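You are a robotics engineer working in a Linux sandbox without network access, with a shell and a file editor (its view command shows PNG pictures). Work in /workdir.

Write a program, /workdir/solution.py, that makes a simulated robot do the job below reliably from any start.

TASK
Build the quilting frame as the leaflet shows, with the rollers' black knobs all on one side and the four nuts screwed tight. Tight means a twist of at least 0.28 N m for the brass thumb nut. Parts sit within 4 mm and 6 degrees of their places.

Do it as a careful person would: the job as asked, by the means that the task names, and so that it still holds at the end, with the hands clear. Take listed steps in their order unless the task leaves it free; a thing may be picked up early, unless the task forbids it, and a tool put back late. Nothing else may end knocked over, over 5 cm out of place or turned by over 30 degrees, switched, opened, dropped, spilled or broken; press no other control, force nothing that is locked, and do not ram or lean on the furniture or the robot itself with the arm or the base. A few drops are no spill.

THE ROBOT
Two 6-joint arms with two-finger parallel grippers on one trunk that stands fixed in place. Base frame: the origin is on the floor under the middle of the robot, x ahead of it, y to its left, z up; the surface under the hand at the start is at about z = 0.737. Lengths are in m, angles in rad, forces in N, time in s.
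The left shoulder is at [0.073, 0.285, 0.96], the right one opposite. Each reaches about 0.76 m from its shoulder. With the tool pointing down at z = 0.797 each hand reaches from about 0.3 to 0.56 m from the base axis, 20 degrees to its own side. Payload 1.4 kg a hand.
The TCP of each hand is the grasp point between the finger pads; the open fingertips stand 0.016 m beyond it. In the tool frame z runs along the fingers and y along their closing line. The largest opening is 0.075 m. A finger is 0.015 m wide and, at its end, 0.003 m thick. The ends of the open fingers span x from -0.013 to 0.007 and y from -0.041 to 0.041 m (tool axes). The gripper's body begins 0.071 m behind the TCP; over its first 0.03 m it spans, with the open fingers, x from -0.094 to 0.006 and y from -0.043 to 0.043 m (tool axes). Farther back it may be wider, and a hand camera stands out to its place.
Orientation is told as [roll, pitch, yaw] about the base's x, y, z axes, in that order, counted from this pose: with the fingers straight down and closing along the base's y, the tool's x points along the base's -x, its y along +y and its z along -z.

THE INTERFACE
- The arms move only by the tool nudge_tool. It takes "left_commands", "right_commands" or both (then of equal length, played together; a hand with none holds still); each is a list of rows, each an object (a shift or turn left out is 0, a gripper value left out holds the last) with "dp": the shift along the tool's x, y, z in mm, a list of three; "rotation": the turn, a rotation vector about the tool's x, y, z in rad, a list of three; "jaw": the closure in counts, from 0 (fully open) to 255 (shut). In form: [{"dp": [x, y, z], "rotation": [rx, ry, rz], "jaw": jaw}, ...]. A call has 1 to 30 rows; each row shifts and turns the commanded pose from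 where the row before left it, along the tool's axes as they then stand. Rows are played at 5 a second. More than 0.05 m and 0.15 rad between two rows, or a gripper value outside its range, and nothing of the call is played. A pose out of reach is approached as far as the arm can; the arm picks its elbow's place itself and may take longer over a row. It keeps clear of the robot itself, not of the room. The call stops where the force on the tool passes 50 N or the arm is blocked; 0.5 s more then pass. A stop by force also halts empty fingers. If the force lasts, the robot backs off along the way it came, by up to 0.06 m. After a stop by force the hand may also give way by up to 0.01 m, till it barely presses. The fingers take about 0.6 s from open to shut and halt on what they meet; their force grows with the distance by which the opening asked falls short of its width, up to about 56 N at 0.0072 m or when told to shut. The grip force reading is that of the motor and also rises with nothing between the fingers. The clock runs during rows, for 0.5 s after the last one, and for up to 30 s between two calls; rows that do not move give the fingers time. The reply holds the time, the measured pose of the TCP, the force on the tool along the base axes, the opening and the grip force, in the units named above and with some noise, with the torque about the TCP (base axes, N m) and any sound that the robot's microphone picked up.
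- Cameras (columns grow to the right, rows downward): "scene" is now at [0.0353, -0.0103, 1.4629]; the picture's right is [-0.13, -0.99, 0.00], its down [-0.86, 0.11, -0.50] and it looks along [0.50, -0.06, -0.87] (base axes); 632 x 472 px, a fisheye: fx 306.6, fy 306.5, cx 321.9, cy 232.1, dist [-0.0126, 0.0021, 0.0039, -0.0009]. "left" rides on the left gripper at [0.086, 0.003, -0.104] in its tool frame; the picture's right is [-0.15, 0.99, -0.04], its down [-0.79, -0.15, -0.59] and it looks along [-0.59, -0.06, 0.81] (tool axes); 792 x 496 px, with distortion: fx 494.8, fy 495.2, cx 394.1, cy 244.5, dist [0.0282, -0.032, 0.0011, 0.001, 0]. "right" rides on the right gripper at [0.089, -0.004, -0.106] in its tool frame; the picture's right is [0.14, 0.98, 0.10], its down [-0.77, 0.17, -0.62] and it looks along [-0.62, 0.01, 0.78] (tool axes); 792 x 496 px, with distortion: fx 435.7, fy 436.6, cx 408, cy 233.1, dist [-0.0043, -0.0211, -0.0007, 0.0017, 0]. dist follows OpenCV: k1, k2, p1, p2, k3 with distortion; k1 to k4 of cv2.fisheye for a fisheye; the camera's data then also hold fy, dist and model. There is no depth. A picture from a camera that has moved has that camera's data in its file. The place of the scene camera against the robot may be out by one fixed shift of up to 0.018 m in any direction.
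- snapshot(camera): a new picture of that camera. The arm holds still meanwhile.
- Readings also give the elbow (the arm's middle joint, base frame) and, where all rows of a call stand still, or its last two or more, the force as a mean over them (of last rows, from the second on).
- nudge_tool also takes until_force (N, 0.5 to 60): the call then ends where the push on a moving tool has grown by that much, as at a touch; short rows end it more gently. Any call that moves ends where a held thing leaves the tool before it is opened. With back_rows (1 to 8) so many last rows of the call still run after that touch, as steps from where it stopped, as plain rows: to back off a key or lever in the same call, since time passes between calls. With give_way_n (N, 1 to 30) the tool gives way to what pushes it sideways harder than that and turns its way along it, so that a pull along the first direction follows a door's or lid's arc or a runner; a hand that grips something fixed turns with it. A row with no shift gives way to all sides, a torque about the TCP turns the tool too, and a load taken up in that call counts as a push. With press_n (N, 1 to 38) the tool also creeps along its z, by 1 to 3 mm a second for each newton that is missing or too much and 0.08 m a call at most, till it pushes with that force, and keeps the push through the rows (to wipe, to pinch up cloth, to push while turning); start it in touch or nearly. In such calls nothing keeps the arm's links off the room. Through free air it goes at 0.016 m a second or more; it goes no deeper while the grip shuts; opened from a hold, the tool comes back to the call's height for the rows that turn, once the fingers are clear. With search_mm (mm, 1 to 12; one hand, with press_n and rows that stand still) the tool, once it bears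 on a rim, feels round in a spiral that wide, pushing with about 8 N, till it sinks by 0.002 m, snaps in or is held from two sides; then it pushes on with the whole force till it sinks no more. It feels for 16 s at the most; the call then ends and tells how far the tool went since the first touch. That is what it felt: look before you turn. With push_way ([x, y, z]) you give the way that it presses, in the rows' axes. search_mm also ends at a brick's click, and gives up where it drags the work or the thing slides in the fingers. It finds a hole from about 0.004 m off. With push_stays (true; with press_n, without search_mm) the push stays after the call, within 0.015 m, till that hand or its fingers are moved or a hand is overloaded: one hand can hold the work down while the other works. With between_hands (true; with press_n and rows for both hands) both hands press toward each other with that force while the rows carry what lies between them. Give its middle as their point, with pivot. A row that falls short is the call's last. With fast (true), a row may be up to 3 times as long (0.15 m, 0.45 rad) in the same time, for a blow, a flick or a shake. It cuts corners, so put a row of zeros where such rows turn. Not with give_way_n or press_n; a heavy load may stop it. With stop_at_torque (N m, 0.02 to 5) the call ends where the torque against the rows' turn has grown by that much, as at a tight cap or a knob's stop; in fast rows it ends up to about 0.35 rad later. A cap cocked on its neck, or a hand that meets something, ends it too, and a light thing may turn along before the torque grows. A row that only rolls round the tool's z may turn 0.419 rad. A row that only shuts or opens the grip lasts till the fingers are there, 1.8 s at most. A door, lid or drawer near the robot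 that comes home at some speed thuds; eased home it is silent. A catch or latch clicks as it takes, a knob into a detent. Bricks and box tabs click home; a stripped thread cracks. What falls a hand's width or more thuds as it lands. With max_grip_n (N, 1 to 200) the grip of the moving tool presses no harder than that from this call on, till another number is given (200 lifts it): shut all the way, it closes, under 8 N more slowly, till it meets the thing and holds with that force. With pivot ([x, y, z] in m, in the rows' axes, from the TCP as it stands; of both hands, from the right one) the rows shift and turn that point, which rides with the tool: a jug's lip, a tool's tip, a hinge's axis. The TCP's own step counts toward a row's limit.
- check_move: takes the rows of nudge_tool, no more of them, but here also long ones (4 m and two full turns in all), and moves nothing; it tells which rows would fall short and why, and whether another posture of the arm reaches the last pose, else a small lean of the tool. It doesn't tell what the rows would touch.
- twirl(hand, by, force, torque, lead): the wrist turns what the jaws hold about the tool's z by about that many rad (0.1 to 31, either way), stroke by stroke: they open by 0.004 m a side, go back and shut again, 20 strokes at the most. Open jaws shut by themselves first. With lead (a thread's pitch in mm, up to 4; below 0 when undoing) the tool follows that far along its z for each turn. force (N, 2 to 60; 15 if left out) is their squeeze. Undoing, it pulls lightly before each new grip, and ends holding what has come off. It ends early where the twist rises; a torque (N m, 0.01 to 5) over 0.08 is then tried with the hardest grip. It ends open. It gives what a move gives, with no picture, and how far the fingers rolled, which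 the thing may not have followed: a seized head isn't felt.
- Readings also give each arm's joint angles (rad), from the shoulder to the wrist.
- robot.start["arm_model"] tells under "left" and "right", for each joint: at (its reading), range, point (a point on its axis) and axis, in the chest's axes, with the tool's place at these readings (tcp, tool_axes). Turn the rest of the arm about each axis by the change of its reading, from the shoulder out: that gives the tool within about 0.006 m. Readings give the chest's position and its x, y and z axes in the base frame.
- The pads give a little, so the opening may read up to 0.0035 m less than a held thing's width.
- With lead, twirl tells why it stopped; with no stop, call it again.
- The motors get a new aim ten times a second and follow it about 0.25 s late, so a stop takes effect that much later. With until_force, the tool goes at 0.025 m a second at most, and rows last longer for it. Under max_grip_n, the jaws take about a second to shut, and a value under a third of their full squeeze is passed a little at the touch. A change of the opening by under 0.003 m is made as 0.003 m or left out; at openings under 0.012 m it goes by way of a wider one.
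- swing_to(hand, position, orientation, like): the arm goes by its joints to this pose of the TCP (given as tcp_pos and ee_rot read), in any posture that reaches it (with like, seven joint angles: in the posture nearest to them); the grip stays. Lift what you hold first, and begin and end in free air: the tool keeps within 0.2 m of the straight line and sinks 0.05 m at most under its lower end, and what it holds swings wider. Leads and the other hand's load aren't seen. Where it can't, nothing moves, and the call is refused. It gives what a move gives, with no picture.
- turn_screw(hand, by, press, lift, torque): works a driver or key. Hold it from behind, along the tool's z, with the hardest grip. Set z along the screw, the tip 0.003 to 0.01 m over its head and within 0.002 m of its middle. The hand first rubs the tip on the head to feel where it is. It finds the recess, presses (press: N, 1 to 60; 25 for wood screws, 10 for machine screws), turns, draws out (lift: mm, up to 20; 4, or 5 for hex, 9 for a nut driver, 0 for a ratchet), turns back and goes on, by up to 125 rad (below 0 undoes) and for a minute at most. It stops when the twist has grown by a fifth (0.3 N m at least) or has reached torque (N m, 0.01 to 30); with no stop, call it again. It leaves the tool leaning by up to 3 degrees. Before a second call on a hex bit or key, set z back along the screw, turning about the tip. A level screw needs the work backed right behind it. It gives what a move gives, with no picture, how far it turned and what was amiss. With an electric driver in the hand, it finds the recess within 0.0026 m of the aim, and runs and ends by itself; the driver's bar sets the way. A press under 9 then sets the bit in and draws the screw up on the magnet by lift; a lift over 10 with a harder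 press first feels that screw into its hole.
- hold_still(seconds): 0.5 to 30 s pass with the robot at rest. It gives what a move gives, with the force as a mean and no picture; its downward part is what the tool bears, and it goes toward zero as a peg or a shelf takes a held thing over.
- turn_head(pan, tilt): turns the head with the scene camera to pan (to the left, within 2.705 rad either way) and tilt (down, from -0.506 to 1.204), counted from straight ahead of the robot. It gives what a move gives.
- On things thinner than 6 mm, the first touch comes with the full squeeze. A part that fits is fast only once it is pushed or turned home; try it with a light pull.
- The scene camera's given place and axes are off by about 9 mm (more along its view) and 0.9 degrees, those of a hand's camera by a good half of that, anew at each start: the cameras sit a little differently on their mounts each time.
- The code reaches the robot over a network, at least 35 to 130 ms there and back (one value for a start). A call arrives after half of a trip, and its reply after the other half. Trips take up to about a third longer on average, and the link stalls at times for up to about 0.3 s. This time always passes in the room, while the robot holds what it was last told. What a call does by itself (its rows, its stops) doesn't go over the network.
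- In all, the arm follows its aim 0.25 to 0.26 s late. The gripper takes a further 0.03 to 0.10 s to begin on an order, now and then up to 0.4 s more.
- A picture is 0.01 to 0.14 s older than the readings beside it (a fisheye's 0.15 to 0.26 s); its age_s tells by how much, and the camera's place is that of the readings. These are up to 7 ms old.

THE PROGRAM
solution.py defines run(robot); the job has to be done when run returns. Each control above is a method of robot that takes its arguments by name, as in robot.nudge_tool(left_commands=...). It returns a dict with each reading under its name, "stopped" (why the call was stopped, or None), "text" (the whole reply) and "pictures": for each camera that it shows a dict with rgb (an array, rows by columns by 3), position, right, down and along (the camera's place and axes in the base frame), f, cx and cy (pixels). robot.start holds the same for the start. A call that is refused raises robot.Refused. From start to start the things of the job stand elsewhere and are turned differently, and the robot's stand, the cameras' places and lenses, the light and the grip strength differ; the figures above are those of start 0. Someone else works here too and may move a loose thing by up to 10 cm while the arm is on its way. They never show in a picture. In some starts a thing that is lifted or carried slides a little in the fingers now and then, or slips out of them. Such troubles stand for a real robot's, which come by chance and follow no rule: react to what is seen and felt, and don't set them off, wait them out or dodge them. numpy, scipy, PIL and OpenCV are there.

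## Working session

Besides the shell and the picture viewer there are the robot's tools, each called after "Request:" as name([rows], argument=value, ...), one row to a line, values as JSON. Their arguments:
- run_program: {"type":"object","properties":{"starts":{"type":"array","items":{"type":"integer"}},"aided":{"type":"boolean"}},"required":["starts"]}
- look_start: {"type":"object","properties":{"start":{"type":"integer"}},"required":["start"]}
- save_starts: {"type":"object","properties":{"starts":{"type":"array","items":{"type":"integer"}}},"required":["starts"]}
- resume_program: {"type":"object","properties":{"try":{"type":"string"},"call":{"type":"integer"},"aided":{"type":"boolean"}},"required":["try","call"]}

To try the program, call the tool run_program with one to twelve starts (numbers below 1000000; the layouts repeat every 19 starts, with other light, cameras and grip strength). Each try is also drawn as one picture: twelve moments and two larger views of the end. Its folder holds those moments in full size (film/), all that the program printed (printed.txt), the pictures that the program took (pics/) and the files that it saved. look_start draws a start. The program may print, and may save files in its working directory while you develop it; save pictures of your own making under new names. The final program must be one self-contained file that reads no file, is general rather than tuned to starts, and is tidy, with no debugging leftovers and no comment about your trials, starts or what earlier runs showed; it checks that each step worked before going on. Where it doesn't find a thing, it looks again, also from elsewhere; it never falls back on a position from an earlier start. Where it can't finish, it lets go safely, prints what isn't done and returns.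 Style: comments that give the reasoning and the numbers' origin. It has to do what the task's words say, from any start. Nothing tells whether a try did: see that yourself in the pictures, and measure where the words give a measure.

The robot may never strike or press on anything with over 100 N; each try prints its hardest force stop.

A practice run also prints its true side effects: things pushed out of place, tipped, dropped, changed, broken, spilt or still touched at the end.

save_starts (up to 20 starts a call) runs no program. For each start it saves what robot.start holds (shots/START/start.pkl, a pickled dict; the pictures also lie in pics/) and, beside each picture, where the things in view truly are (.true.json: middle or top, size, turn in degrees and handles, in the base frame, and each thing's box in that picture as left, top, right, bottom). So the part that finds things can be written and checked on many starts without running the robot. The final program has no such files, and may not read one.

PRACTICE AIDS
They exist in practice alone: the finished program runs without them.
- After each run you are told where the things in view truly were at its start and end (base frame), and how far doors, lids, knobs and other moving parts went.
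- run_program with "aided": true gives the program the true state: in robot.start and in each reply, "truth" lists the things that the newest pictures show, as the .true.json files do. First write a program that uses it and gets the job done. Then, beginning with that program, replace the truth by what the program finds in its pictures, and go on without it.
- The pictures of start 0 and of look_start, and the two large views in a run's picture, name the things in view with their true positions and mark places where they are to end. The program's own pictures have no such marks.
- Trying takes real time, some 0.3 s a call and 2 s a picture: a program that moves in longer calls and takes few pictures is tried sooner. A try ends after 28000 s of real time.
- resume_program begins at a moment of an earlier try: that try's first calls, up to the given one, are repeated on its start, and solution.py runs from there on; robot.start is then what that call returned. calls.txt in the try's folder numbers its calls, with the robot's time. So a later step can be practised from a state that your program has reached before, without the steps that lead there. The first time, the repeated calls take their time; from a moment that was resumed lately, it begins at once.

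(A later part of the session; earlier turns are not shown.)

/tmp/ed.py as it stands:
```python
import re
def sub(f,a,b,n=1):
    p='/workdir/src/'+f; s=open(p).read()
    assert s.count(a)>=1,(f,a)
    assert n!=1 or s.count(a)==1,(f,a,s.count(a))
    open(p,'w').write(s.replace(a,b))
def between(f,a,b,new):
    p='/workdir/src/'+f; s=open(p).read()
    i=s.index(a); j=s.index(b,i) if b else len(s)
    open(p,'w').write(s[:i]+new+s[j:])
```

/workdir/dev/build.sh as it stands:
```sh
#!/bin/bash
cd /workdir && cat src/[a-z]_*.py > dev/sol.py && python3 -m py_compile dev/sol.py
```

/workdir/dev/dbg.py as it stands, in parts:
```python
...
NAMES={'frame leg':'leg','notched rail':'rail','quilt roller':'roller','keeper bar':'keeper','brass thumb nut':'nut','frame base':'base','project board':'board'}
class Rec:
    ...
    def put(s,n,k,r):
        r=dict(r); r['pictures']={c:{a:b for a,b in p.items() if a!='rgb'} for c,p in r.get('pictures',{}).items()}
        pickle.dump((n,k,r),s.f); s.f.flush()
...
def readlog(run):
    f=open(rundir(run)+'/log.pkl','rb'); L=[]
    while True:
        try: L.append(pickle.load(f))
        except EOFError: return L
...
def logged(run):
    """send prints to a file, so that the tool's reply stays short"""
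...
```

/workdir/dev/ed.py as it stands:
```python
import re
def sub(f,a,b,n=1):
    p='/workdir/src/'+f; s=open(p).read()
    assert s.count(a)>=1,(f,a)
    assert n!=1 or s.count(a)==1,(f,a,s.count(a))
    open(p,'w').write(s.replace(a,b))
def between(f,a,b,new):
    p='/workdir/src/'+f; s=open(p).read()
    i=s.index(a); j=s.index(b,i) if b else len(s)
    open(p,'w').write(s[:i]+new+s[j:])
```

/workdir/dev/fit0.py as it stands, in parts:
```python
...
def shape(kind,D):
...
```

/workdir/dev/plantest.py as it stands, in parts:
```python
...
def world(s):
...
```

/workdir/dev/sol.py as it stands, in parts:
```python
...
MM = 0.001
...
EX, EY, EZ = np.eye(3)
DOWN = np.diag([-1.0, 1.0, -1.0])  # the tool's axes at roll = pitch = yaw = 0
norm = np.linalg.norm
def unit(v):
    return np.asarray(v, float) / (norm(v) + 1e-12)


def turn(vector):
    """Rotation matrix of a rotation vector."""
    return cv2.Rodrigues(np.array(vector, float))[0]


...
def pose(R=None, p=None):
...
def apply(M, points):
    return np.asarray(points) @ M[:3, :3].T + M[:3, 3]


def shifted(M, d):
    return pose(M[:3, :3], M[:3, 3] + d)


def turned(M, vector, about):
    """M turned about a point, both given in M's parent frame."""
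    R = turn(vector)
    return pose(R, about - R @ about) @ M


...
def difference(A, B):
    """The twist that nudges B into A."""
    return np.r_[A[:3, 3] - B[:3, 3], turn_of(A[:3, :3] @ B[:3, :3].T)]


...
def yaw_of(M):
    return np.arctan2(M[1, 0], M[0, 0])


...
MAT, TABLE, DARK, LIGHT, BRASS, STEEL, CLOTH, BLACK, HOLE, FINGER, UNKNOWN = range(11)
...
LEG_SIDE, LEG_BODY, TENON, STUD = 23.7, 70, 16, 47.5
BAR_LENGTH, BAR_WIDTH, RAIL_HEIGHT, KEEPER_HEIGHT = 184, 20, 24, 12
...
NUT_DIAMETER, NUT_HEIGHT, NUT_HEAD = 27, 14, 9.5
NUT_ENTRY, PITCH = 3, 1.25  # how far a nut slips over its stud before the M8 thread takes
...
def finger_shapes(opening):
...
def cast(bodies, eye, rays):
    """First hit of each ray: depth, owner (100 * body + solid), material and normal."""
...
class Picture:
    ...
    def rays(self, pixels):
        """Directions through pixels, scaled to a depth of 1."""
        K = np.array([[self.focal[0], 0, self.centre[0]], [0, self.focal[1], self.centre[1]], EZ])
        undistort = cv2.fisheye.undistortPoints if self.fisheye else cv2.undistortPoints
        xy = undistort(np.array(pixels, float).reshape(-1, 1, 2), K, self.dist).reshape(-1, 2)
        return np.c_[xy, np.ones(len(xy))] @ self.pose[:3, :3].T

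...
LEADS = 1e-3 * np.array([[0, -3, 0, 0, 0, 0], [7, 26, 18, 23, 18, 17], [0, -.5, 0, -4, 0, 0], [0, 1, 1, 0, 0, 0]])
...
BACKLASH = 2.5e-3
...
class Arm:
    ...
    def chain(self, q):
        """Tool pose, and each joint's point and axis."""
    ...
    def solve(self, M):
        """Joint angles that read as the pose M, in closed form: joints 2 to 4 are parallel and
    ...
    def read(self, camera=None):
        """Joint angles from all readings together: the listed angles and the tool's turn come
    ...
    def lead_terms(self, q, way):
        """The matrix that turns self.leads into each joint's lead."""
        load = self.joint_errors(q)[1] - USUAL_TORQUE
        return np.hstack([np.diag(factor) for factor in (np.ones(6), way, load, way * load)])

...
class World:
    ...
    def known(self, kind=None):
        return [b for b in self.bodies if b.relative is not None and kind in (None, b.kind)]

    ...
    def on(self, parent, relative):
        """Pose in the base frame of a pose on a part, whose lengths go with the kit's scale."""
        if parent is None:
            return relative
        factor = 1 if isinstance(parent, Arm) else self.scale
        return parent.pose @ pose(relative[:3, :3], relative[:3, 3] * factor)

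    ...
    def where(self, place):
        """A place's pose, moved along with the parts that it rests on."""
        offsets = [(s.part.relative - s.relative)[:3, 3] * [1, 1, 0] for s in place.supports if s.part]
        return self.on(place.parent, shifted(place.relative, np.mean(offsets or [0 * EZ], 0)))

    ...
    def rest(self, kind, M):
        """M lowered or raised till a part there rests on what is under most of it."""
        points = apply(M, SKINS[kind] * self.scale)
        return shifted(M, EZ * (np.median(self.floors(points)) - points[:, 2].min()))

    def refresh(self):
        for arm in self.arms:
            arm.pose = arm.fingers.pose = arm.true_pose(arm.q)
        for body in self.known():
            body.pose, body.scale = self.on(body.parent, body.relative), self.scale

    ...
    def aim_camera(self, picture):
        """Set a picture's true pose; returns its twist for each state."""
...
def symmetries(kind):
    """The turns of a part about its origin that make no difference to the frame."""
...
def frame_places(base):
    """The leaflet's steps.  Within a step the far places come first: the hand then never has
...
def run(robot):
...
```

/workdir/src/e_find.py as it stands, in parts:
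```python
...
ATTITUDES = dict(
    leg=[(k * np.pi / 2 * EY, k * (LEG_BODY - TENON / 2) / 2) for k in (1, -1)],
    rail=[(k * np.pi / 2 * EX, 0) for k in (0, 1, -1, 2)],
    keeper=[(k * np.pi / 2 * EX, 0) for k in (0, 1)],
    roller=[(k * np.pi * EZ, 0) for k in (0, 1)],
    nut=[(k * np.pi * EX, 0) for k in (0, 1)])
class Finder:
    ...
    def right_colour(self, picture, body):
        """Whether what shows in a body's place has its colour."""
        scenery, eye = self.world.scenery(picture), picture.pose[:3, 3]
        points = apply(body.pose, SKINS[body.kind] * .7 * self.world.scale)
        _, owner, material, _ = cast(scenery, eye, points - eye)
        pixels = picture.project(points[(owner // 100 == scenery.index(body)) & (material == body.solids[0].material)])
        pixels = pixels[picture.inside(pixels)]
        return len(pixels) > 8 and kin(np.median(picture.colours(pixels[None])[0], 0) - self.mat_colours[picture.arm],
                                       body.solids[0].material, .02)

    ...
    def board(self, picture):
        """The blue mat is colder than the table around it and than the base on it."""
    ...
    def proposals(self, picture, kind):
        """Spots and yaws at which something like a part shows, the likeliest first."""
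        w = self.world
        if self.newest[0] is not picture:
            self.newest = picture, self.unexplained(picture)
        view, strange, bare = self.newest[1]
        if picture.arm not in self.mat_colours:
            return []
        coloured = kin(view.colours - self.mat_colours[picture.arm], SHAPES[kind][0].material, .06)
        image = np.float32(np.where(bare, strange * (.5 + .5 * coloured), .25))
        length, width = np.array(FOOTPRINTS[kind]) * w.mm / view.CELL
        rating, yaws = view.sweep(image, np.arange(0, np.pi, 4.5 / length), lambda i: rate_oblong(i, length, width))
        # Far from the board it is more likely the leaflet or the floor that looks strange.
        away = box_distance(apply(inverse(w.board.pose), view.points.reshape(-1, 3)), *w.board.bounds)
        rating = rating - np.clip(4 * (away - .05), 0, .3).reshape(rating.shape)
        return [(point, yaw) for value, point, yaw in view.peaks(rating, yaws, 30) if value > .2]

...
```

Request:
run_program(starts=[95,97,102,109,112,107], aided=true)

```text
start 95: the program crashed; ended at 35 s after 13 calls; force stops 0; side effects: none; picture: runs/022_start95/film.png
truly, at the start (base frame, m): frame leg middle [0.249, -0.373, 0.814], turned 86.0 degrees; frame leg middle [0.315, -0.377, 0.814], turned 86.0 degrees; frame leg middle [0.382, -0.381, 0.814], turned 86.0 degrees; frame leg middle [0.448, -0.385, 0.814], turned 86.0 degrees; notched rail middle [0.416, 0.18, 0.758], turned 169.0 degrees; notched rail middle [0.461, -0.455, 0.748], turned 6.0 degrees; quilt roller middle [0.396, 0.37, 0.763], turned -4.0 degrees; quilt roller middle [0.392, 0.314, 0.763], turned -4.0 degrees; quilt roller middle [0.388, 0.257, 0.763], turned -4.0 degrees;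 keeper bar middle [0.396, -0.304, 0.752], turned 173.0 degrees; keeper bar middle [0.214, -0.274, 0.752], turned 89.0 degrees; brass thumb nut middle [0.271, 0.118, 0.753], turned -53.0 degrees; brass thumb nut middle [0.269, 0.058, 0.753], turned 61.0 degrees; brass thumb nut middle [0.267, -0.017, 0.753], turned 53.0 degrees; brass thumb nut middle [0.258, -0.114, 0.753], turned -17.0 degrees; project board middle [0.372, -0.005, 0.753], turned -94.0 degrees
truly, at the end (base frame, m): frame leg middle [0.249, -0.373, 0.814], turned 86.0 degrees; frame leg middle [0.315, -0.377, 0.814], turned 86.0 degrees; frame leg middle [0.382, -0.381, 0.814], turned 86.0 degrees; frame leg middle [0.448, -0.385, 0.814], turned 86.0 degrees; notched rail middle [0.416, 0.18, 0.758], turned 169.0 degrees; notched rail middle [0.461, -0.455, 0.748], turned 6.0 degrees; quilt roller middle [0.396, 0.37, 0.763], turned -4.0 degrees; quilt roller middle [0.392, 0.314, 0.763], turned -4.0 degrees; quilt roller middle [0.388, 0.257, 0.763], turned -4.0 degrees; keeper bar middle [0.396, -0.304, 0.752], turned 173.0 degrees; keeper bar middle [0.214, -0.274, 0.752], turned 89.0 degrees; brass thumb nut middle [0.271, 0.118, 0.753], turned -53.0 degrees; brass thumb nut middle [0.269, 0.058, 0.753], turned 61.0 degrees; brass thumb nut middle [0.267, -0.017, 0.753], turned 53.0 degrees; brass thumb nut middle [0.258, -0.114, 0.753], turned -17.0 degrees; frame base middle [0.405, -0.007, 0.756], turned -94.0 degrees
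real 22 s, cpu 4 s
Traceback (most recent call last):
  File "/workdir/dev/dbg.py", line 133, in f
    try: run(robot)
         ~~~^^^^^^^
  File "/workdir/dev/sol.py", line 2187, in run
    builder.build()
    ~~~~~~~~~~~~~^^
  File "/workdir/dev/sol.py", line 2150, in build
    self.survey()
    ~~~~~~~~~~~^^
  File "/workdir/dev/sol.py", line 1862, in survey
    self.finder.choose(picture, roller, [w.on(w.board, flat(notch, yaw)) for yaw in (0, np.pi)],
    ~~~~~~~~~~~~~~~~~~^^^^^^^^^^^^^^^^^^^^^^^^^^^^^^^^^^^^^^^^^^^^^^^^^^^^^^^^^^^^^^^^^^^^^^^^^^
  File "/workdir/dev/sol.py", line 1274, in choose
    print('         try', body.kind, M[:2, 3].round(2).tolist(), round(match, 2), round(body.seen), self.right_colour(picture, body), round(w.doubt(body) * 1000, 1))
                                                                                                    ~~~~~~~~~~~~~~~~~^^^^^^^^^^^^^^^
  File "/workdir/dev/sol.py", line 1189, in right_colour
    return len(pixels) > 8 and kin(np.median(picture.colours(pixels[None])[0], 0) - self.mat_colours[picture.arm],
                                                                                    ~~~~~~~~~~~~~~~~^^^^^^^^^^^^^
KeyError: <sol.Arm object at 0x7ff482d3ae40>

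start 97: the program crashed; ended at 30 s after 12 calls; force stops 0; side effects: none; picture: runs/022_start97/film.png
truly, at the start (base frame, m): frame leg middle [0.358, -0.313, 0.815], turned 86.0 degrees; frame leg middle [0.424, -0.318, 0.815], turned 86.0 degrees; frame leg middle [0.491, -0.323, 0.815], turned -92.0 degrees; frame leg middle [0.558, -0.328, 0.815], turned 86.0 degrees; notched rail middle [0.505, 0.249, 0.758], turned 178.0 degrees; notched rail middle [0.596, -0.142, 0.758], turned 170.0 degrees; quilt roller middle [0.512, 0.435, 0.764], turned -4.0 degrees; quilt roller middle [0.508, 0.378, 0.764], turned -4.0 degrees; quilt roller middle [0.504, 0.32, 0.764], turned -4.0 degrees; keeper bar middle [0.496, -0.196, 0.753], turned -168.0 degrees; keeper bar middle [0.461, -0.261, 0.753], turned 167.0 degrees; brass thumb nut middle [0.377, 0.144, 0.754], turned -83.0 degrees; brass thumb nut middle [0.35, 0.067, 0.754], turned 158.0 degrees; brass thumb nut middle [0.376, 0.017, 0.754], turned 144.0 degrees; brass thumb nut middle [0.36, -0.026, 0.754], turned -81.0 degrees; project board middle [0.485, 0.057, 0.754], turned -94.0 degrees
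truly, at the end (base frame, m): frame leg middle [0.358, -0.313, 0.815], turned 86.0 degrees; frame leg middle [0.424, -0.318, 0.815], turned 86.0 degrees; frame leg middle [0.491, -0.323, 0.815], turned -92.0 degrees; frame leg middle [0.558, -0.328, 0.815], turned 86.0 degrees; notched rail middle [0.505, 0.249, 0.758], turned 178.0 degrees; notched rail middle [0.596, -0.142, 0.758], turned 170.0 degrees; quilt roller middle [0.512, 0.435, 0.764], turned -4.0 degrees; quilt roller middle [0.508, 0.378, 0.764], turned -4.0 degrees; quilt roller middle [0.504, 0.32, 0.764], turned -4.0 degrees; keeper bar middle [0.496, -0.196, 0.753], turned -168.0 degrees; keeper bar middle [0.461, -0.261, 0.753], turned 167.0 degrees; brass thumb nut middle [0.377, 0.144, 0.754], turned -83.0 degrees; brass thumb nut middle [0.35, 0.067, 0.754], turned 158.0 degrees; brass thumb nut middle [0.376, 0.017, 0.754], turned 144.0 degrees; brass thumb nut middle [0.36, -0.026, 0.754], turned -81.0 degrees; frame base middle [0.518, 0.054, 0.756], turned -94.0 degrees
real 23 s, cpu 4 s
Traceback (most recent call last):
  File "/workdir/dev/dbg.py", line 133, in f
    try: run(robot)
         ~~~^^^^^^^
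  File "/workdir/dev/sol.py", line 2187, in run
    builder.build()
    ~~~~~~~~~~~~~^^
  File "/workdir/dev/sol.py", line 2150, in build
    self.survey()
    ~~~~~~~~~~~^^
  File "/workdir/dev/sol.py", line 1862, in survey
    self.finder.choose(picture, roller, [w.on(w.board, flat(notch, yaw)) for yaw in (0, np.pi)],
    ~~~~~~~~~~~~~~~~~~^^^^^^^^^^^^^^^^^^^^^^^^^^^^^^^^^^^^^^^^^^^^^^^^^^^^^^^^^^^^^^^^^^^^^^^^^^
  File "/workdir/dev/sol.py", line 1274, in choose
    print('         try', body.kind, M[:2, 3].round(2).tolist(), round(match, 2), round(body.seen), self.right_colour(picture, body), round(w.doubt(body) * 1000, 1))
                                                                                                    ~~~~~~~~~~~~~~~~~^^^^^^^^^^^^^^^
  File "/workdir/dev/sol.py", line 1189, in right_colour
    return len(pixels) > 8 and kin(np.median(picture.colours(pixels[None])[0], 0) - self.mat_colours[picture.arm],
                                                                                    ~~~~~~~~~~~~~~~~^^^^^^^^^^^^^
KeyError: <sol.Arm object at 0x7fa9821eae40>

start 102: the program crashed; ended at 30 s after 12 calls; force stops 0; side effects: none; picture: runs/022_start102/film.png
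truly, at the start (base frame, m): frame leg middle [0.35, -0.267, 0.807], turned 176.0 degrees; frame leg middle [0.416, -0.269, 0.807], turned 180.0 degrees; frame leg middle [0.481, -0.271, 0.807], turned 88.0 degrees; frame leg middle [0.546, -0.273, 0.807], turned -93.0 degrees; notched rail middle [0.461, 0.294, 0.752], turned 177.0 degrees; notched rail middle [0.484, -0.096, 0.752], turned 167.0 degrees; quilt roller middle [0.474, 0.468, 0.757], turned -2.0 degrees; quilt roller middle [0.472, 0.412, 0.757], turned -2.0 degrees; quilt roller middle [0.47, 0.356, 0.757], turned -2.0 degrees; keeper bar middle [0.457, -0.167, 0.746], turned -169.0 degrees; keeper bar middle [0.469, -0.226, 0.746], turned -180.0 degrees; brass thumb nut middle [0.361, 0.194, 0.747], turned -158.0 degrees; brass thumb nut middle [0.325, 0.129, 0.747], turned -12.0 degrees; brass thumb nut middle [0.362, 0.083, 0.747], turned 147.0 degrees; brass thumb nut middle [0.353, 0.027, 0.747], turned 110.0 degrees; project board middle [0.461, 0.098, 0.747], turned -92.0 degrees
truly, at the end (base frame, m): frame leg middle [0.35, -0.267, 0.807], turned 176.0 degrees; frame leg middle [0.416, -0.269, 0.807], turned 180.0 degrees; frame leg middle [0.481, -0.271, 0.807], turned 88.0 degrees; frame leg middle [0.546, -0.273, 0.807], turned -93.0 degrees; notched rail middle [0.461, 0.294, 0.752], turned 177.0 degrees; notched rail middle [0.484, -0.096, 0.752], turned 167.0 degrees; quilt roller middle [0.474, 0.468, 0.757], turned -2.0 degrees; quilt roller middle [0.472, 0.412, 0.757], turned -2.0 degrees; quilt roller middle [0.47, 0.356, 0.757], turned -2.0 degrees; keeper bar middle [0.457, -0.167, 0.746], turned -169.0 degrees; keeper bar middle [0.469, -0.226, 0.746], turned -180.0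 degrees; brass thumb nut middle [0.361, 0.194, 0.747], turned -158.0 degrees; brass thumb nut middle [0.325, 0.129, 0.747], turned -12.0 degrees; brass thumb nut middle [0.362, 0.083, 0.747], turned 147.0 degrees; brass thumb nut middle [0.353, 0.027, 0.747], turned 110.0 degrees; frame base middle [0.494, 0.097, 0.75], turned -92.0 degrees
real 23 s, cpu 4 s
Traceback (most recent call last):
  File "/workdir/dev/dbg.py", line 133, in f
    try: run(robot)
         ~~~^^^^^^^
  File "/workdir/dev/sol.py", line 2187, in run
    builder.build()
    ~~~~~~~~~~~~~^^
  File "/workdir/dev/sol.py", line 2150, in build
    self.survey()
    ~~~~~~~~~~~^^
  File "/workdir/dev/sol.py", line 1862, in survey
    self.finder.choose(picture, roller, [w.on(w.board, flat(notch, yaw)) for yaw in (0, np.pi)],
    ~~~~~~~~~~~~~~~~~~^^^^^^^^^^^^^^^^^^^^^^^^^^^^^^^^^^^^^^^^^^^^^^^^^^^^^^^^^^^^^^^^^^^^^^^^^^
  File "/workdir/dev/sol.py", line 1274, in choose
    print('         try', body.kind, M[:2, 3].round(2).tolist(), round(match, 2), round(body.seen), self.right_colour(picture, body), round(w.doubt(body) * 1000, 1))
                                                                                                    ~~~~~~~~~~~~~~~~~^^^^^^^^^^^^^^^
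  File "/workdir/dev/sol.py", line 1189, in right_colour
    return len(pixels) > 8 and kin(np.median(picture.colours(pixels[None])[0], 0) - self.mat_colours[picture.arm],
                                                                                    ~~~~~~~~~~~~~~~~^^^^^^^^^^^^^
KeyError: <sol.Arm object at 0x7fe65413ae40>

start 109: the program crashed; ended at 28 s after 12 calls; force stops 0; side effects: none; picture: runs/022_start109/film.png
truly, at the start (base frame, m): frame leg middle [0.376, -0.34, 0.826], turned 173.0 degrees; frame leg middle [0.441, -0.343, 0.826], turned 87.0 degrees; frame leg middle [0.507, -0.346, 0.826], turned 87.0 degrees; frame leg middle [0.573, -0.349, 0.826], turned 87.0 degrees; notched rail middle [0.519, 0.239, 0.77], turned 175.0 degrees; notched rail middle [0.491, -0.156, 0.77], turned 170.0 degrees; quilt roller middle [0.509, 0.401, 0.776], turned -3.0 degrees; quilt roller middle [0.507, 0.344, 0.776], turned -3.0 degrees; quilt roller middle [0.504, 0.288, 0.776], turned -3.0 degrees; keeper bar middle [0.41, -0.201, 0.764], turned 0.0 degrees; keeper bar middle [0.593, -0.248, 0.764], turned -2.0 degrees; brass thumb nut middle [0.376, 0.114, 0.765], turned 55.0 degrees; brass thumb nut middle [0.375, 0.069, 0.765], turned 38.0 degrees; brass thumb nut middle [0.367, 0.017, 0.765], turned -92.0 degrees; brass thumb nut middle [0.388, -0.071, 0.765], turned 114.0 degrees
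truly, at the end (base frame, m): frame leg middle [0.376, -0.34, 0.826], turned 173.0 degrees; frame leg middle [0.441, -0.343, 0.826], turned 87.0 degrees; frame leg middle [0.507, -0.346, 0.826], turned 87.0 degrees; frame leg middle [0.573, -0.349, 0.826], turned 87.0 degrees; notched rail middle [0.519, 0.239, 0.77], turned 175.0 degrees; notched rail middle [0.491, -0.156, 0.77], turned 170.0 degrees; quilt roller middle [0.509, 0.401, 0.776], turned -3.0 degrees; quilt roller middle [0.507, 0.344, 0.776], turned -3.0 degrees; quilt roller middle [0.504, 0.288, 0.776], turned -3.0 degrees; keeper bar middle [0.41, -0.201, 0.764], turned 0.0 degrees; keeper bar middle [0.593, -0.248, 0.764], turned -2.0 degrees; brass thumb nut middle [0.376, 0.114, 0.765], turned 55.0 degrees; brass thumb nut middle [0.375, 0.069, 0.765], turned 38.0 degrees; brass thumb nut middle [0.367, 0.017, 0.765], turned -92.0 degrees; brass thumb nut middle [0.388, -0.071, 0.765], turned 114.0 degrees; project board middle [0.492, 0.027, 0.765], turned -93.0 degrees
real 19 s, cpu 3 s
Traceback (most recent call last):
  File "/workdir/dev/dbg.py", line 133, in f
    try: run(robot)
         ~~~^^^^^^^
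  File "/workdir/dev/sol.py", line 2187, in run
    builder.build()
    ~~~~~~~~~~~~~^^
  File "/workdir/dev/sol.py", line 2150, in build
    self.survey()
    ~~~~~~~~~~~^^
  File "/workdir/dev/sol.py", line 1862, in survey
    self.finder.choose(picture, roller, [w.on(w.board, flat(notch, yaw)) for yaw in (0, np.pi)],
    ~~~~~~~~~~~~~~~~~~^^^^^^^^^^^^^^^^^^^^^^^^^^^^^^^^^^^^^^^^^^^^^^^^^^^^^^^^^^^^^^^^^^^^^^^^^^
  File "/workdir/dev/sol.py", line 1274, in choose
    print('         try', body.kind, M[:2, 3].round(2).tolist(), round(match, 2), round(body.seen), self.right_colour(picture, body), round(w.doubt(body) * 1000, 1))
                                                                                                    ~~~~~~~~~~~~~~~~~^^^^^^^^^^^^^^^
  File "/workdir/dev/sol.py", line 1189, in right_colour
    return len(pixels) > 8 and kin(np.median(picture.colours(pixels[None])[0], 0) - self.mat_colours[picture.arm],
                                                                                    ~~~~~~~~~~~~~~~~^^^^^^^^^^^^^
KeyError: <sol.Arm object at 0x7f008e342e40>

start 112: the program crashed; ended at 27 s after 12 calls; force stops 0; side effects: none; picture: runs/022_start112/film.png
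truly, at the start (base frame, m): frame leg middle [0.412, -0.373, 0.825], turned 98.0 degrees; frame leg middle [0.482, -0.368, 0.825], turned 94.0 degrees; frame leg middle [0.551, -0.364, 0.825], turned 94.0 degrees; frame leg middle [0.621, -0.359, 0.825], turned 94.0 degrees; notched rail middle [0.409, 0.23, 0.766], turned 15.0 degrees; notched rail middle [0.504, -0.18, 0.766], turned -176.0 degrees; quilt roller middle [0.464, 0.419, 0.772], turned 4.0 degrees; quilt roller middle [0.468, 0.359, 0.772], turned 4.0 degrees; quilt roller middle [0.472, 0.3, 0.772], turned 4.0 degrees; keeper bar middle [0.553, -0.224, 0.76], turned -176.0 degrees; keeper bar middle [0.547, -0.277, 0.76], turned 177.0 degrees; brass thumb nut middle [0.376, 0.125, 0.761], turned -142.0 degrees; brass thumb nut middle [0.35, 0.062, 0.761], turned -101.0 degrees; brass thumb nut middle [0.361, 0.003, 0.761], turned 127.0 degrees; brass thumb nut middle [0.388, -0.091, 0.761], turned -13.0 degrees
truly, at the end (base frame, m): frame leg middle [0.412, -0.373, 0.825], turned 98.0 degrees; frame leg middle [0.482, -0.368, 0.825], turned 94.0 degrees; frame leg middle [0.551, -0.364, 0.825], turned 94.0 degrees; frame leg middle [0.621, -0.359, 0.825], turned 94.0 degrees; notched rail middle [0.409, 0.23, 0.766], turned 15.0 degrees; notched rail middle [0.504, -0.18, 0.766], turned -176.0 degrees; quilt roller middle [0.464, 0.419, 0.772], turned 4.0 degrees; quilt roller middle [0.468, 0.359, 0.772], turned 4.0 degrees; quilt roller middle [0.472, 0.3, 0.772], turned 4.0 degrees; keeper bar middle [0.553, -0.224, 0.76], turned -176.0 degrees; keeper bar middle [0.547, -0.277, 0.76], turned 177.0 degrees; brass thumb nut middle [0.376, 0.125, 0.761], turned -142.0 degrees; brass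 thumb nut middle [0.35, 0.062, 0.761], turned -101.0 degrees; brass thumb nut middle [0.361, 0.003, 0.761], turned 127.0 degrees; brass thumb nut middle [0.388, -0.091, 0.761], turned -13.0 degrees; frame base middle [0.525, 0.028, 0.764], turned -86.0 degrees
real 18 s, cpu 4 s
Traceback (most recent call last):
  File "/workdir/dev/dbg.py", line 133, in f
    try: run(robot)
         ~~~^^^^^^^
  File "/workdir/dev/sol.py", line 2187, in run
    builder.build()
    ~~~~~~~~~~~~~^^
  File "/workdir/dev/sol.py", line 2150, in build
    self.survey()
    ~~~~~~~~~~~^^
  File "/workdir/dev/sol.py", line 1862, in survey
    self.finder.choose(picture, roller, [w.on(w.board, flat(notch, yaw)) for yaw in (0, np.pi)],
    ~~~~~~~~~~~~~~~~~~^^^^^^^^^^^^^^^^^^^^^^^^^^^^^^^^^^^^^^^^^^^^^^^^^^^^^^^^^^^^^^^^^^^^^^^^^^
  File "/workdir/dev/sol.py", line 1274, in choose
    print('         try', body.kind, M[:2, 3].round(2).tolist(), round(match, 2), round(body.seen), self.right_colour(picture, body), round(w.doubt(body) * 1000, 1))
                                                                                                    ~~~~~~~~~~~~~~~~~^^^^^^^^^^^^^^^
  File "/workdir/dev/sol.py", line 1189, in right_colour
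    return len(pixels) > 8 and kin(np.median(picture.colours(pixels[None])[0], 0) - self.mat_colours[picture.arm],
                                                                                    ~~~~~~~~~~~~~~~~^^^^^^^^^^^^^
KeyError: <sol.Arm object at 0x7f7ee4fe6e40>

start 107: the program crashed; ended at 26 s after 12 calls; force stops 0; side effects: none; picture: runs/022_start107/film.png
truly, at the start (base frame, m): frame leg middle [0.433, -0.317, 0.819], turned 92.0 degrees; frame leg middle [0.5, -0.314, 0.819], turned 92.0 degrees; frame leg middle [0.567, -0.312, 0.819], turned 92.0 degrees; frame leg middle [0.633, -0.309, 0.819], turned -173.0 degrees; notched rail middle [0.51, 0.267, 0.763], turned -177.0 degrees; notched rail middle [0.584, -0.134, 0.763], turned 170.0 degrees; quilt roller middle [0.506, 0.439, 0.769], turned 2.0 degrees; quilt roller middle [0.508, 0.382, 0.769], turned 2.0 degrees; quilt roller middle [0.511, 0.325, 0.769], turned 2.0 degrees; keeper bar middle [0.552, -0.214, 0.758], turned -2.0 degrees; keeper bar middle [0.516, -0.26, 0.758], turned -14.0 degrees; brass thumb nut middle [0.409, 0.124, 0.758], turned -15.0 degrees; brass thumb nut middle [0.417, 0.08, 0.758], turned -77.0 degrees; brass thumb nut middle [0.401, 0.001, 0.758], turned 47.0 degrees; brass thumb nut middle [0.418, -0.055, 0.758], turned -47.0 degrees
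truly, at the end (base frame, m): frame leg middle [0.433, -0.317, 0.819], turned 92.0 degrees; frame leg middle [0.5, -0.314, 0.819], turned 92.0 degrees; frame leg middle [0.567, -0.312, 0.819], turned 92.0 degrees; frame leg middle [0.633, -0.309, 0.819], turned -173.0 degrees; notched rail middle [0.51, 0.267, 0.763], turned -177.0 degrees; notched rail middle [0.584, -0.134, 0.763], turned 170.0 degrees; quilt roller middle [0.506, 0.439, 0.769], turned 2.0 degrees; quilt roller middle [0.508, 0.382, 0.769], turned 2.0 degrees; quilt roller middle [0.511, 0.325, 0.769], turned 2.0 degrees; keeper bar middle [0.552, -0.214, 0.758], turned -2.0 degrees; keeper bar middle [0.516, -0.26, 0.758], turned -14.0 degrees; brass thumb nut middle [0.409, 0.124, 0.758], turned -15.0 degrees; brass thumb nut middle [0.417, 0.08, 0.758], turned -77.0 degrees; brass thumb nut middle [0.401, 0.001, 0.758], turned 47.0 degrees; brass thumb nut middle [0.418, -0.055, 0.758], turned -47.0 degrees
real 18 s, cpu 3 s
Traceback (most recent call last):
  File "/workdir/dev/dbg.py", line 133, in f
    try: run(robot)
         ~~~^^^^^^^
  File "/workdir/dev/sol.py", line 2187, in run
    builder.build()
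    ~~~~~~~~~~~~~^^
  File "/workdir/dev/sol.py", line 2150, in build
    self.survey()
    ~~~~~~~~~~~^^
  File "/workdir/dev/sol.py", line 1862, in survey
    self.finder.choose(picture, roller, [w.on(w.board, flat(notch, yaw)) for yaw in (0, np.pi)],
    ~~~~~~~~~~~~~~~~~~^^^^^^^^^^^^^^^^^^^^^^^^^^^^^^^^^^^^^^^^^^^^^^^^^^^^^^^^^^^^^^^^^^^^^^^^^^
  File "/workdir/dev/sol.py", line 1274, in choose
    print('         try', body.kind, M[:2, 3].round(2).tolist(), round(match, 2), round(body.seen), self.right_colour(picture, body), round(w.doubt(body) * 1000, 1))
                                                                                                    ~~~~~~~~~~~~~~~~~^^^^^^^^^^^^^^^
  File "/workdir/dev/sol.py", line 1189, in right_colour
    return len(pixels) > 8 and kin(np.median(picture.colours(pixels[None])[0], 0) - self.mat_colours[picture.arm],
                                                                                    ~~~~~~~~~~~~~~~~^^^^^^^^^^^^^
KeyError: <sol.Arm object at 0x7f2dbc3eee40>
```

```bash
cd /workdir && cat dev/plantest.py && python3 - <<'E'
import sys; sys.path.insert(0,'/workdir/dev')
from dbg import *
L=readlog('022_start95')
for n,k,r in L[:5]: print(n,str(k)[:200],{a:b for a,b in r.items() if a not in('pictures','truth','arm_model','text')} if n!='start' else list(r))
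E
```

```text
import sys; sys.path.insert(0,'/workdir/dev')
from dbg import *
import json
def world(s):
    st=pickle.load(open('/workdir/shots/%d/start.pkl'%s,'rb')); w=World(Link(type('r',(),{'start':st})))
    T={}
    for f in glob.glob('/workdir/shots/%d/pics/*.true.json'%s):
        j=json.load(open(f)); j=j if isinstance(j,list) else j['things']
        for t in j: T[(t['name'],tuple(t['centre']))]=t
    T=[t for t in T.values() if t['name'] in NAMES]
    from_truth(w,T)
    return w,T,st
def park(w):
    for a in w.arms: a.q=a.reach(tool_pose([.25,a.side*.5,.97],a.side*.8,0))
    w.refresh()
if __name__=='__main__':
  for s in map(int,sys.argv[1:]):
    w,T,st=world(s); park(w); P=Planner(w); t0=time.time(); print('== start',s,w.board.pose[:3,3]*1000); done=[]; out=''
    for pl in frame_places(w.base):
        best=None; cand=[b for b in w.known(pl.kind) if b not in done]
        for b in cand:
            r=P.transfer(b,pl,limit=best[0] if best else np.inf)
            if r: best=(*r,b)
        if best:
            c,a,g,b=best; M=b.pose@g.relative; out+=' %s:%s%.1f/t%d/w%d'%(pl.kind[:3],a.name[0],c,np.arccos(-M[2,2])/DEG+.5,g.width*1000)
        else: out+=' %s:NONE'%pl.kind[:3]; b=cand[0] if cand else [x for x in w.bodies if x.kind==pl.kind and x not in done][0]
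        w.put(b,w.base,w.where(pl),np.zeros(6)); done.append(b)
        if pl.kind=='nut':
            M=shifted(b.pose,-EZ*7*w.mm); w.put(b,w.base,M,np.zeros(6)); a,t,y0,y1=P.strokes(M)
            out+=' [D%d %s t%d %d..%d]'%(min(norm(M[:2,3]-x.foot) for x in w.arms)*1000,a and a.name[0],t/DEG+.5,y0/DEG,y1/DEG)
    print(out,'%.0fs'%(time.time()-t0),flush=True)
start {} ['stopped', 'text', 't', 'left_tcp_pos', 'left_ee_rot', 'left_contact_force', 'left_moment', 'left_grip_width', 'left_grip_force', 'left_joint angles', 'left_elbow', 'right_tcp_pos', 'right_ee_rot', 'right_contact_force', 'right_moment', 'right_grip_width', 'right_grip_force', 'right_joint angles', 'right_elbow', 'chest position', 'chest axes', 'head pan, tilt', 'truth', 'pictures', 'arm_model']
nudge_tool {'left_commands': [{'dp': [-2.8154905295239008, 4.199607076419368, -0.9441812257012794], 'rotation': [-0.00035003666937187804, 2.665327469945334e-05, 0.00725416720533953]}, {'dp': [-0.8574228519152016 {'stopped': None, 't': 6.2, 'left_tcp_pos': [0.2478, 0.4982, 0.989], 'left_ee_rot': [0.002, 0.009, 0.794], 'left_contact_force': [6.6, 5.5, 2.4], 'left_moment': [0.18, -0.01, 0.05], 'left_grip_width': 0.075, 'left_grip_force': 0.1, 'left_joint angles': [-0.81, 0.18, 0.0, 1.595, 1.377, 1.573, -0.016], 'left_elbow': [0.1061, 0.3491, 1.22], 'right_tcp_pos': [0.2798, -0.2803, 1.0148], 'right_ee_rot': [0.007, -0.009, 0.007], 'right_contact_force': [0.4, -0.3, -0.7], 'right_moment': [0.01, 0.02, 0.01], 'right_grip_width': 0.075, 'right_grip_force': 0.1, 'right_joint angles': [0.072, -0.03, 0.0, 1.716, 1.447, 1.564, 0.065], 'right_elbow': [0.0721, -0.299, 1.224], "left joints allow a turn about the tool's z of": [2.094, -2.094], 'chest position': [-0.0, 0.0001, 0.9602], 'chest axes': [[1.0, 0.0, 0.0], [0.0, 1.0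, 0.0], [0.0, 0.0, 1.0]], 'head pan, tilt': [0.0, 1.201]}
nudge_tool {'right_commands': [{'dp': [-10.80998125239957, -4.705305994703868, 1.743933745228743], 'rotation': [-0.0005103906795704109, -0.016933309235131346, 0.0016087690211170555]}, {'dp': [-2.7576803069236377 {'stopped': None, 't': 9.6, 'left_tcp_pos': [0.2478, 0.4982, 0.989], 'left_ee_rot': [0.002, 0.009, 0.794], 'left_contact_force': [6.6, 5.5, 2.7], 'left_moment': [0.2, 0.0, 0.1], 'left_grip_width': 0.075, 'left_grip_force': 0.1, 'left_joint angles': [-0.81, 0.18, 0.0, 1.595, 1.377, 1.573, -0.016], 'left_elbow': [0.1061, 0.3491, 1.22], 'right_tcp_pos': [0.2485, -0.5003, 0.9886], 'right_ee_rot': [-0.011, 0.007, -0.794], 'right_contact_force': [-5.4, 7.8, -4.8], 'right_moment': [0.12, 0.03, -0.06], 'right_grip_width': 0.075, 'right_grip_force': 0.1, 'right_joint angles': [-0.806, 0.185, 0.0, 1.59, 1.374, 1.581, -0.012], 'right_elbow': [0.1069, -0.3499, 1.219], "right joints allow a turn about the tool's z of": [2.094, -2.094], 'chest position': [-0.0, 0.0001, 0.9602], 'chest axes': [[1.0, 0.0, 0.0], [0.0, 1.0, 0.0], [0.0, 0.0, 1.0]], 'head pan, tilt': [0.0, 1.201]}
turn_head {'pan': 0, 'tilt': 1.05} {'stopped': None, 't': 10.8, 'left_tcp_pos': [0.2478, 0.4982, 0.989], 'left_ee_rot': [0.002, 0.009, 0.794], 'left_contact_force': [7.2, 5.1, 2.7], 'left_moment': [0.18, -0.02, 0.07], 'left_grip_width': 0.075, 'left_grip_force': 0.0, 'left_joint angles': [-0.81, 0.18, 0.0, 1.595, 1.377, 1.573, -0.016], 'left_elbow': [0.1061, 0.3491, 1.22], 'right_tcp_pos': [0.2484, -0.5004, 0.9886], 'right_ee_rot': [-0.011, 0.007, -0.794], 'right_contact_force': [-5.7, 7.5, -4.1], 'right_moment': [0.12, 0.03, -0.08], 'right_grip_width': 0.075, 'right_grip_force': 0.0, 'right_joint angles': [-0.806, 0.185, 0.0, 1.59, 1.374, 1.581, -0.012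], 'right_elbow': [0.1069, -0.3499, 1.219], 'chest position': [-0.0, 0.0001, 0.9602], 'chest axes': [[1.0, 0.0, 0.0], [0.0, 1.0, 0.0], [0.0, 0.0, 1.0]], 'head pan, tilt': [0.0, 1.051]}
snapshot {'camera': 'scene'} {'stopped': None, 'taken': ''}
```

```bash
cd /workdir && python3 - <<'E'
import sys; sys.path.insert(0,'/workdir/dev')
from ed import *
sub('e_find.py',"""        scenery, eye = self.world.scenery(picture), picture.pose[:3, 3]
        points = apply(body.pose""","""        if picture.arm not in self.mat_colours:
            return True
        scenery, eye = self.world.scenery(picture), picture.pose[:3, 3]
        points = apply(body.pose""")
s=open('dev/dbg.py').read()
s=s.replace("""        try: run(robot)
        finally:""","""        try: run(robot)
        except Exception:
            import traceback; e=traceback.format_exc(); print(e); print('! CRASH',e.strip().split('\\n')[-1])
        finally:""")
open('dev/dbg.py','w').write(s)
E
cat > dev/mock.py <<'E'
"""A crude offline stand-in for the robot, to catch errors in the program's logic."""
import sys; sys.path.insert(0,'/workdir/dev')
from dbg import *
import dbg, plantest
RGB={MAT:(70,92,120),TABLE:(190,185,180),DARK:(104,92,80),LIGHT:(165,152,125),BRASS:(150,135,70),STEEL:(170,190,215),CLOTH:(175,195,200),BLACK:(45,50,60),HOLE:(30,28,25),FINGER:(48,55,60),UNKNOWN:(80,80,90)}
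RGB=np.array([RGB[i] for i in range(11)],float)
class Mock:
    class Refused(Exception): pass
    def __init__(s,n,drop=()):
        s.w,T,st=plantest.world(n); w=s.w; s.start=st; s.cams=st['pictures']; s.t=0; s.drop=list(drop); s.lifts=0
        for k in ('rail','keeper'):
            for b,t in zip(w.known(k),[t for t in T if NAMES[t['name']]==k]):
                if t['tilt']>45: w.put(b,w.board,w.rest(k,b.pose@pose(turn(np.pi/2*EX))),np.zeros(6))
        s.q={a:a.zero.copy() for a in w.arms}; s.aim={a:a.home.copy() for a in w.arms}; s.open={a:.075 for a in w.arms}; s.mom={a:0 for a in w.arms}
        s.places=frame_places(w.base); s.on={}; s.grab={a:None for a in w.arms}; s.rays={}
    def reply(s,**k):
        r=dict(stopped=None,text='',t=s.t,**k)
        for a in s.w.arms:
            M=a.chain(s.q[a])[0]; n=a.name+'_'
            r.update({n+'tcp_pos':M[:3,3],n+'ee_rot':Rotation.from_matrix(M[:3,:3]@DOWN).as_euler('xyz'),n+'contact_force':[0,0,0],n+'moment':[0,0,s.mom[a]],n+'grip_width':s.open[a],n+'grip_force':40*bool(s.grab[a]),n+'joint angles':np.insert(s.q[a],2,0)})
        return r
    def go(s,a):
        w=s.w; t=a.solve(s.aim[a]); assert t is not None; y0=yaw_of(a.pose)
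        lo,hi=(a.lead_terms(s.q[a],k*np.ones(6))@LEADS.ravel() for k in(1,-1))
        q=np.clip(s.q[a],t-lo,t-hi); a.play=np.clip(a.play+(q-a.q)/BACKLASH,-1,1); s.q[a]=a.q=q; w.refresh(); b=s.grab[a]
        if b in s.on:
            d=(y0-yaw_of(a.pose)+np.pi)%(2*np.pi)-np.pi; seat=(LEG_BODY+RAIL_HEIGHT+KEEPER_HEIGHT+NUT_HEIGHT/2)*MM
            if b.relative[2,3]>seat: b.relative=shifted(b.relative,-EZ*d*PITCH*MM/2/np.pi)
            else: s.on[b]=min(s.on[b]+d,s.force/100+.05); s.mom[a]=s.on[b]
        elif b and s.lifts in s.drop and b.pose[2,3]>w.board.pose[2,3]+.09:
            s.drop.remove(s.lifts); s.grab[a]=None; s.open[a]=0; R=turn(EZ*w.rng.uniform(0,6))@turn(ATTITUDES[b.kind][w.rng.integers(len(ATTITUDES[b.kind]))][0])
            w.put(b,w.board,w.rest(b.kind,pose(R,apply(w.base.pose,[0,0,.02]))),np.zeros(6)); print('! dropped',b.kind,b.pose[2,2])
    def jaw(s,a,o):
        w=s.w; b=s.grab[a]; s.t+=1
        if b and o>s.open[a]:
            s.grab[a]=None; s.mom[a]=0
            if b not in s.on:
                p=min((p for p in s.places if p.kind==b.kind),key=lambda p:norm((w.where(p)-b.pose)[:3,3]))
                if norm((w.where(p)-b.pose)[:3,3])<.007:
                    M=min((w.where(p)@S for S in symmetries(b.kind)),key=lambda M:norm(difference(M,b.pose))); print('   mock: set',difference(b.pose,M)*1000)
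                    w.put(b,w.base,M,np.zeros(6))
                    if b.kind=='nut': s.on[b]=0
                else:
                    up=b.pose[:3,:3]@max([*np.eye(3),*-np.eye(3)],key=lambda e:(b.pose[2,:3]@e)/abs(b.bounds[1]@e))
                    M=turned(b.pose,unit(np.cross(up,EZ))*np.arccos(min(1,up[2])),b.pose[:3,3]) if b.kind not in('leg','roller') else b.pose
                    w.put(b,w.board,M if M[2,3]>w.base.pose[2,3]+.06 else w.rest(b.kind,M),np.zeros(6))
        elif not b and o<s.open[a]:
            for b in w.known()[2:]:
                hit=[[cast([b],apply(a.pose,[x*MM,k*s.open[a]/2,z*MM]),[-k*a.pose[:3,1]])[0][0] for x in(-2,6) for z in(8,15)] for k in(1,-1)]
                d=np.min(hit,1)
                if d.sum()<s.open[a]-o:
                    s.grab[a]=b; o=s.open[a]-d.sum()-.001
                    if b not in s.on: w.put(b,a,shifted(b.pose,a.pose[:3,1]*(d[0]-d[1])/2),np.zeros(6)); s.lifts+=1
                    break
        elif b: return
        s.open[a]=o
    def nudge_tool(s,left_commands=None,right_commands=None,max_grip_n=None,**k):
        if max_grip_n: s.force=min(max_grip_n,56)
        for a,rows in zip(s.w.arms,(left_commands,right_commands)):
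            assert rows is None or 0<len(rows)<=30
            for r in rows or ():
                dp,dr=np.array(r.get('dp',[0,0,0]))*MM,r.get('rotation',[0,0,0]); assert norm(dp)<=.05 and norm(dr)<=.15,(dp,dr)
                s.aim[a]=s.aim[a]@pose(turn(dr),dp); s.go(a); s.t+=.2
                if 'jaw' in r: s.jaw(a,.075*(1-r['jaw']/255))
        s.t+=.6; return s.reply()
    def swing_to(s,hand,position,orientation,like):
        a=s.w.arms[hand=='right']; s.aim[a]=pose(Rotation.from_euler('xyz',orientation).as_matrix()@DOWN,position); s.go(a); return s.reply()
    def turn_head(s,pan,tilt): return s.reply()
    def hold_still(s,seconds): return s.reply()
    def snapshot(s,camera):
        w=s.w; d=dict(s.cams[camera]); a=None if camera=='scene' else w.arms[camera=='right']
        if a: M=a.chain(a.q)[0]@a.camera; a.fingers.solids=finger_shapes(s.open[a])
        else: M=pose(turn(EY*1.05)@np.array([[0,0,1],[-1,0,0],[0,-1,0]]),d['position'])
        d.update(right=M[:3,0],down=M[:3,1],along=M[:3,2],position=M[:3,3]); p=Picture(d,a); w.aim_camera(p); W,H=p.size; scn=w.scenery(p)
        def shade(px):
            _,o,m,n=cast(scn,p.pose[:3,3],p.rays(px)); return RGB[m]*(.62+.38*n[:,2].clip(0)+.08*n[:,0])[:,None]
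        g=np.stack(np.meshgrid(np.arange(0,W,4)+1.5,np.arange(0,H,4)+1.5),-1); im=np.float32(shade(g.reshape(-1,2)).reshape(*g.shape[:2],3))
        e=(cv2.dilate(im,np.ones((3,3)))-cv2.erode(im,np.ones((3,3)))).max(2)>6; im=cv2.resize(im,(W,H),interpolation=0); e=cv2.resize(np.uint8(e),(W,H),interpolation=0)>0
        im[e]=shade(np.argwhere(e)[:,::-1]); d['rgb']=np.uint8((cv2.GaussianBlur(im,(0,0),.8)+w.rng.normal(0,1.5,im.shape)).clip(0,255))
        return dict(stopped=None,text='',pictures={camera:d})
if __name__=='__main__':
    n=int(sys.argv[1]); d='/tmp/mock%d'%n; os.system('rm -rf %s; mkdir %s'%(d,d)); os.chdir(d)
    m=Mock(n,map(int,sys.argv[2:])); logged(sol.run)(m); print('robot time',m.t)
E
dev/build.sh; (timeout 3000 python3 dev/mock.py 3 > /tmp/m3.txt 2>&1 &) ; (timeout 3000 python3 dev/mock.py 2 > /tmp/m2.txt 2>&1 &); sleep 100; cat /tmp/m3.txt; grep -v "  try" /tmp/mock3/log.txt | cut -c1-200 | tail -40
```

```text
   #309 snapshot: None 
  look #309 right cam 0.1mm 0.02deg s=0.9570 f=0.86 (0.2s)  kee12:0.89/72
   #310 nudge_tool: None 
      lower 15.0 14.4
   #311 nudge_tool: None 
      lower 3.4 3.2
   #312 nudge_tool: None 
      lower -3.0 -2.7
   #313 snapshot: None 
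  look #313 right cam 0.1mm 0.03deg s=0.9570 f=0.83 (0.2s)  kee12:0.88/32
      seen -2.6
   #314 nudge_tool: None 
   mock: set [ 0.  -0.1 -2.6  1.3  0.3 -0.3]
   #315 nudge_tool: None 
   #316 nudge_tool: None 
   #317 snapshot: None 
  look #317 right cam 0.4mm 0.03deg s=0.9570 f=0.89 (0.2s) 
      sits [ 0.  -0.   0.1 -0.  -0.1  0. ] 0.8828031324187893
   #318 nudge_tool: None 
   #319 nudge_tool: None 
TAKE nut 11 left True 30.000000000099238 0.025838825425321427
   #320 nudge_tool: None 
   #321 nudge_tool: None 
   #322 snapshot: None 
  look #322 left cam 0.3mm 0.02deg s=0.9570 f=0.89 (0.2s) 
   #323 nudge_tool: None 
   #324 snapshot: None 
  look #324 left cam 0.1mm 0.02deg s=0.9570 f=0.89 (0.1s) 
   #325 nudge_tool: None 
   #326 nudge_tool: None 
   #327 nudge_tool: None 
   #328 nudge_tool: None 
   #329 nudge_tool: None 
   #330 snapshot: None 
  look #330 left cam 0.1mm 0.00deg s=0.9570 f=0.84 (0.1s)  nut15:0.89/46
   #331 nudge_tool: None 
   #332 snapshot: None 
  look #332 left cam 0.4mm 0.02deg s=0.9570 f=0.89 (0.1s)  nut15:0.89/46
   #333 nudge_tool: None 
   #334 snapshot: None 
```

```bash
cd /workdir && sed -i "s/text=''/text='t:'/g" dev/mock.py; sleep 120; cat /tmp/m3.txt /tmp/m2.txt; grep -E "TAKE|SCREW|twist|Trying|Error" /tmp/mock2/log.txt | cut -c1-160 | tail -40
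```

```text
Trying again, as the grip missed a nut on its stud.
Trying again, as the grip missed a nut on its stud.
Trying again, as the grip missed a nut on its stud.
Trying again, as the grip missed a nut on its stud.
Trying again, as the grip missed a nut on its stud.
Trying again, as the grip missed a nut on its stud.
Trying again, as the grip missed a nut on its stud.
Giving up, as the grip missed a nut on its stud.
Not done: nut tight, nut in place, nut in place, nut in place.
real 157 s, cpu 156 s
robot time 885.4000000000415
Trying again, as the grip missed a nut on its stud.
Trying again, as the grip missed a nut on its stud.
Trying again, as the grip missed a nut on its stud.
Trying again, as the grip missed a nut on its stud.
Trying again, as the grip missed a nut on its stud.
Trying again, as the grip missed a nut on its stud.
Trying again, as the grip missed a nut on its stud.
Giving up, as the grip missed a nut on its stud.
Not done: nut tight, nut in place, nut in place, nut in place.
real 165 s, cpu 162 s
robot time 949.0000000000505
TAKE leg 0 left True 67.5000000050291 0.022707125031397178
TAKE leg 1 right True 30.00000990636681 0.02270395939058386
TAKE leg 2 right True 52.50000010516309 0.022703358045137064
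TAKE leg 3 right True 15.000214886727804 0.022692715991927574
TAKE rail 4 left True 15.000000000213843 0.019147867315280485
TAKE rail 5 right True 30.000000023546043 0.019147364215542174
TAKE roller 6 left True 15.000000000213843 0.02306966828689689
TAKE roller 7 left True 15.000000000213843 0.023066919671168182
TAKE roller 8 left True 15.000000000213843 0.023062685871239927
TAKE keeper 9 right False 45.00000000005729 0.01913767912233713
TAKE keeper 9 left True 22.500000000138336 0.01913861177144337
TAKE keeper 10 right True 22.500000000138368 0.019136773645627953
TAKE nut 11 left True 30.00000000009925 0.025833688826447834
SCREW left [ 50.   46.9 -73.1] 0.008132709125892923
Trying again, as the grip missed a nut on its stud.
SCREW left [ 50.  47. -73.] 0.005830493843325235
Trying again, as the grip missed a nut on its stud.
SCREW left [ 50.  47. -73.] 0.005824768232713717
Trying again, as the grip missed a nut on its stud.
SCREW left [ 50.  47. -73.] 0.005826180998489527
Trying again, as the grip missed a nut on its stud.
SCREW left [ 50.   46.9 -73.1] 0.005823725078043074
Trying again, as the grip missed a nut on its stud.
SCREW left [ 50.   46.9 -73.1] 0.005821959023140533
Trying again, as the grip missed a nut on its stud.
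SCREW left [ 50.   46.9 -73.1] 0.005821130594171442
Trying again, as the grip missed a nut on its stud.
SCREW left [ 50.   46.9 -73.1] 0.005821885768678925
```

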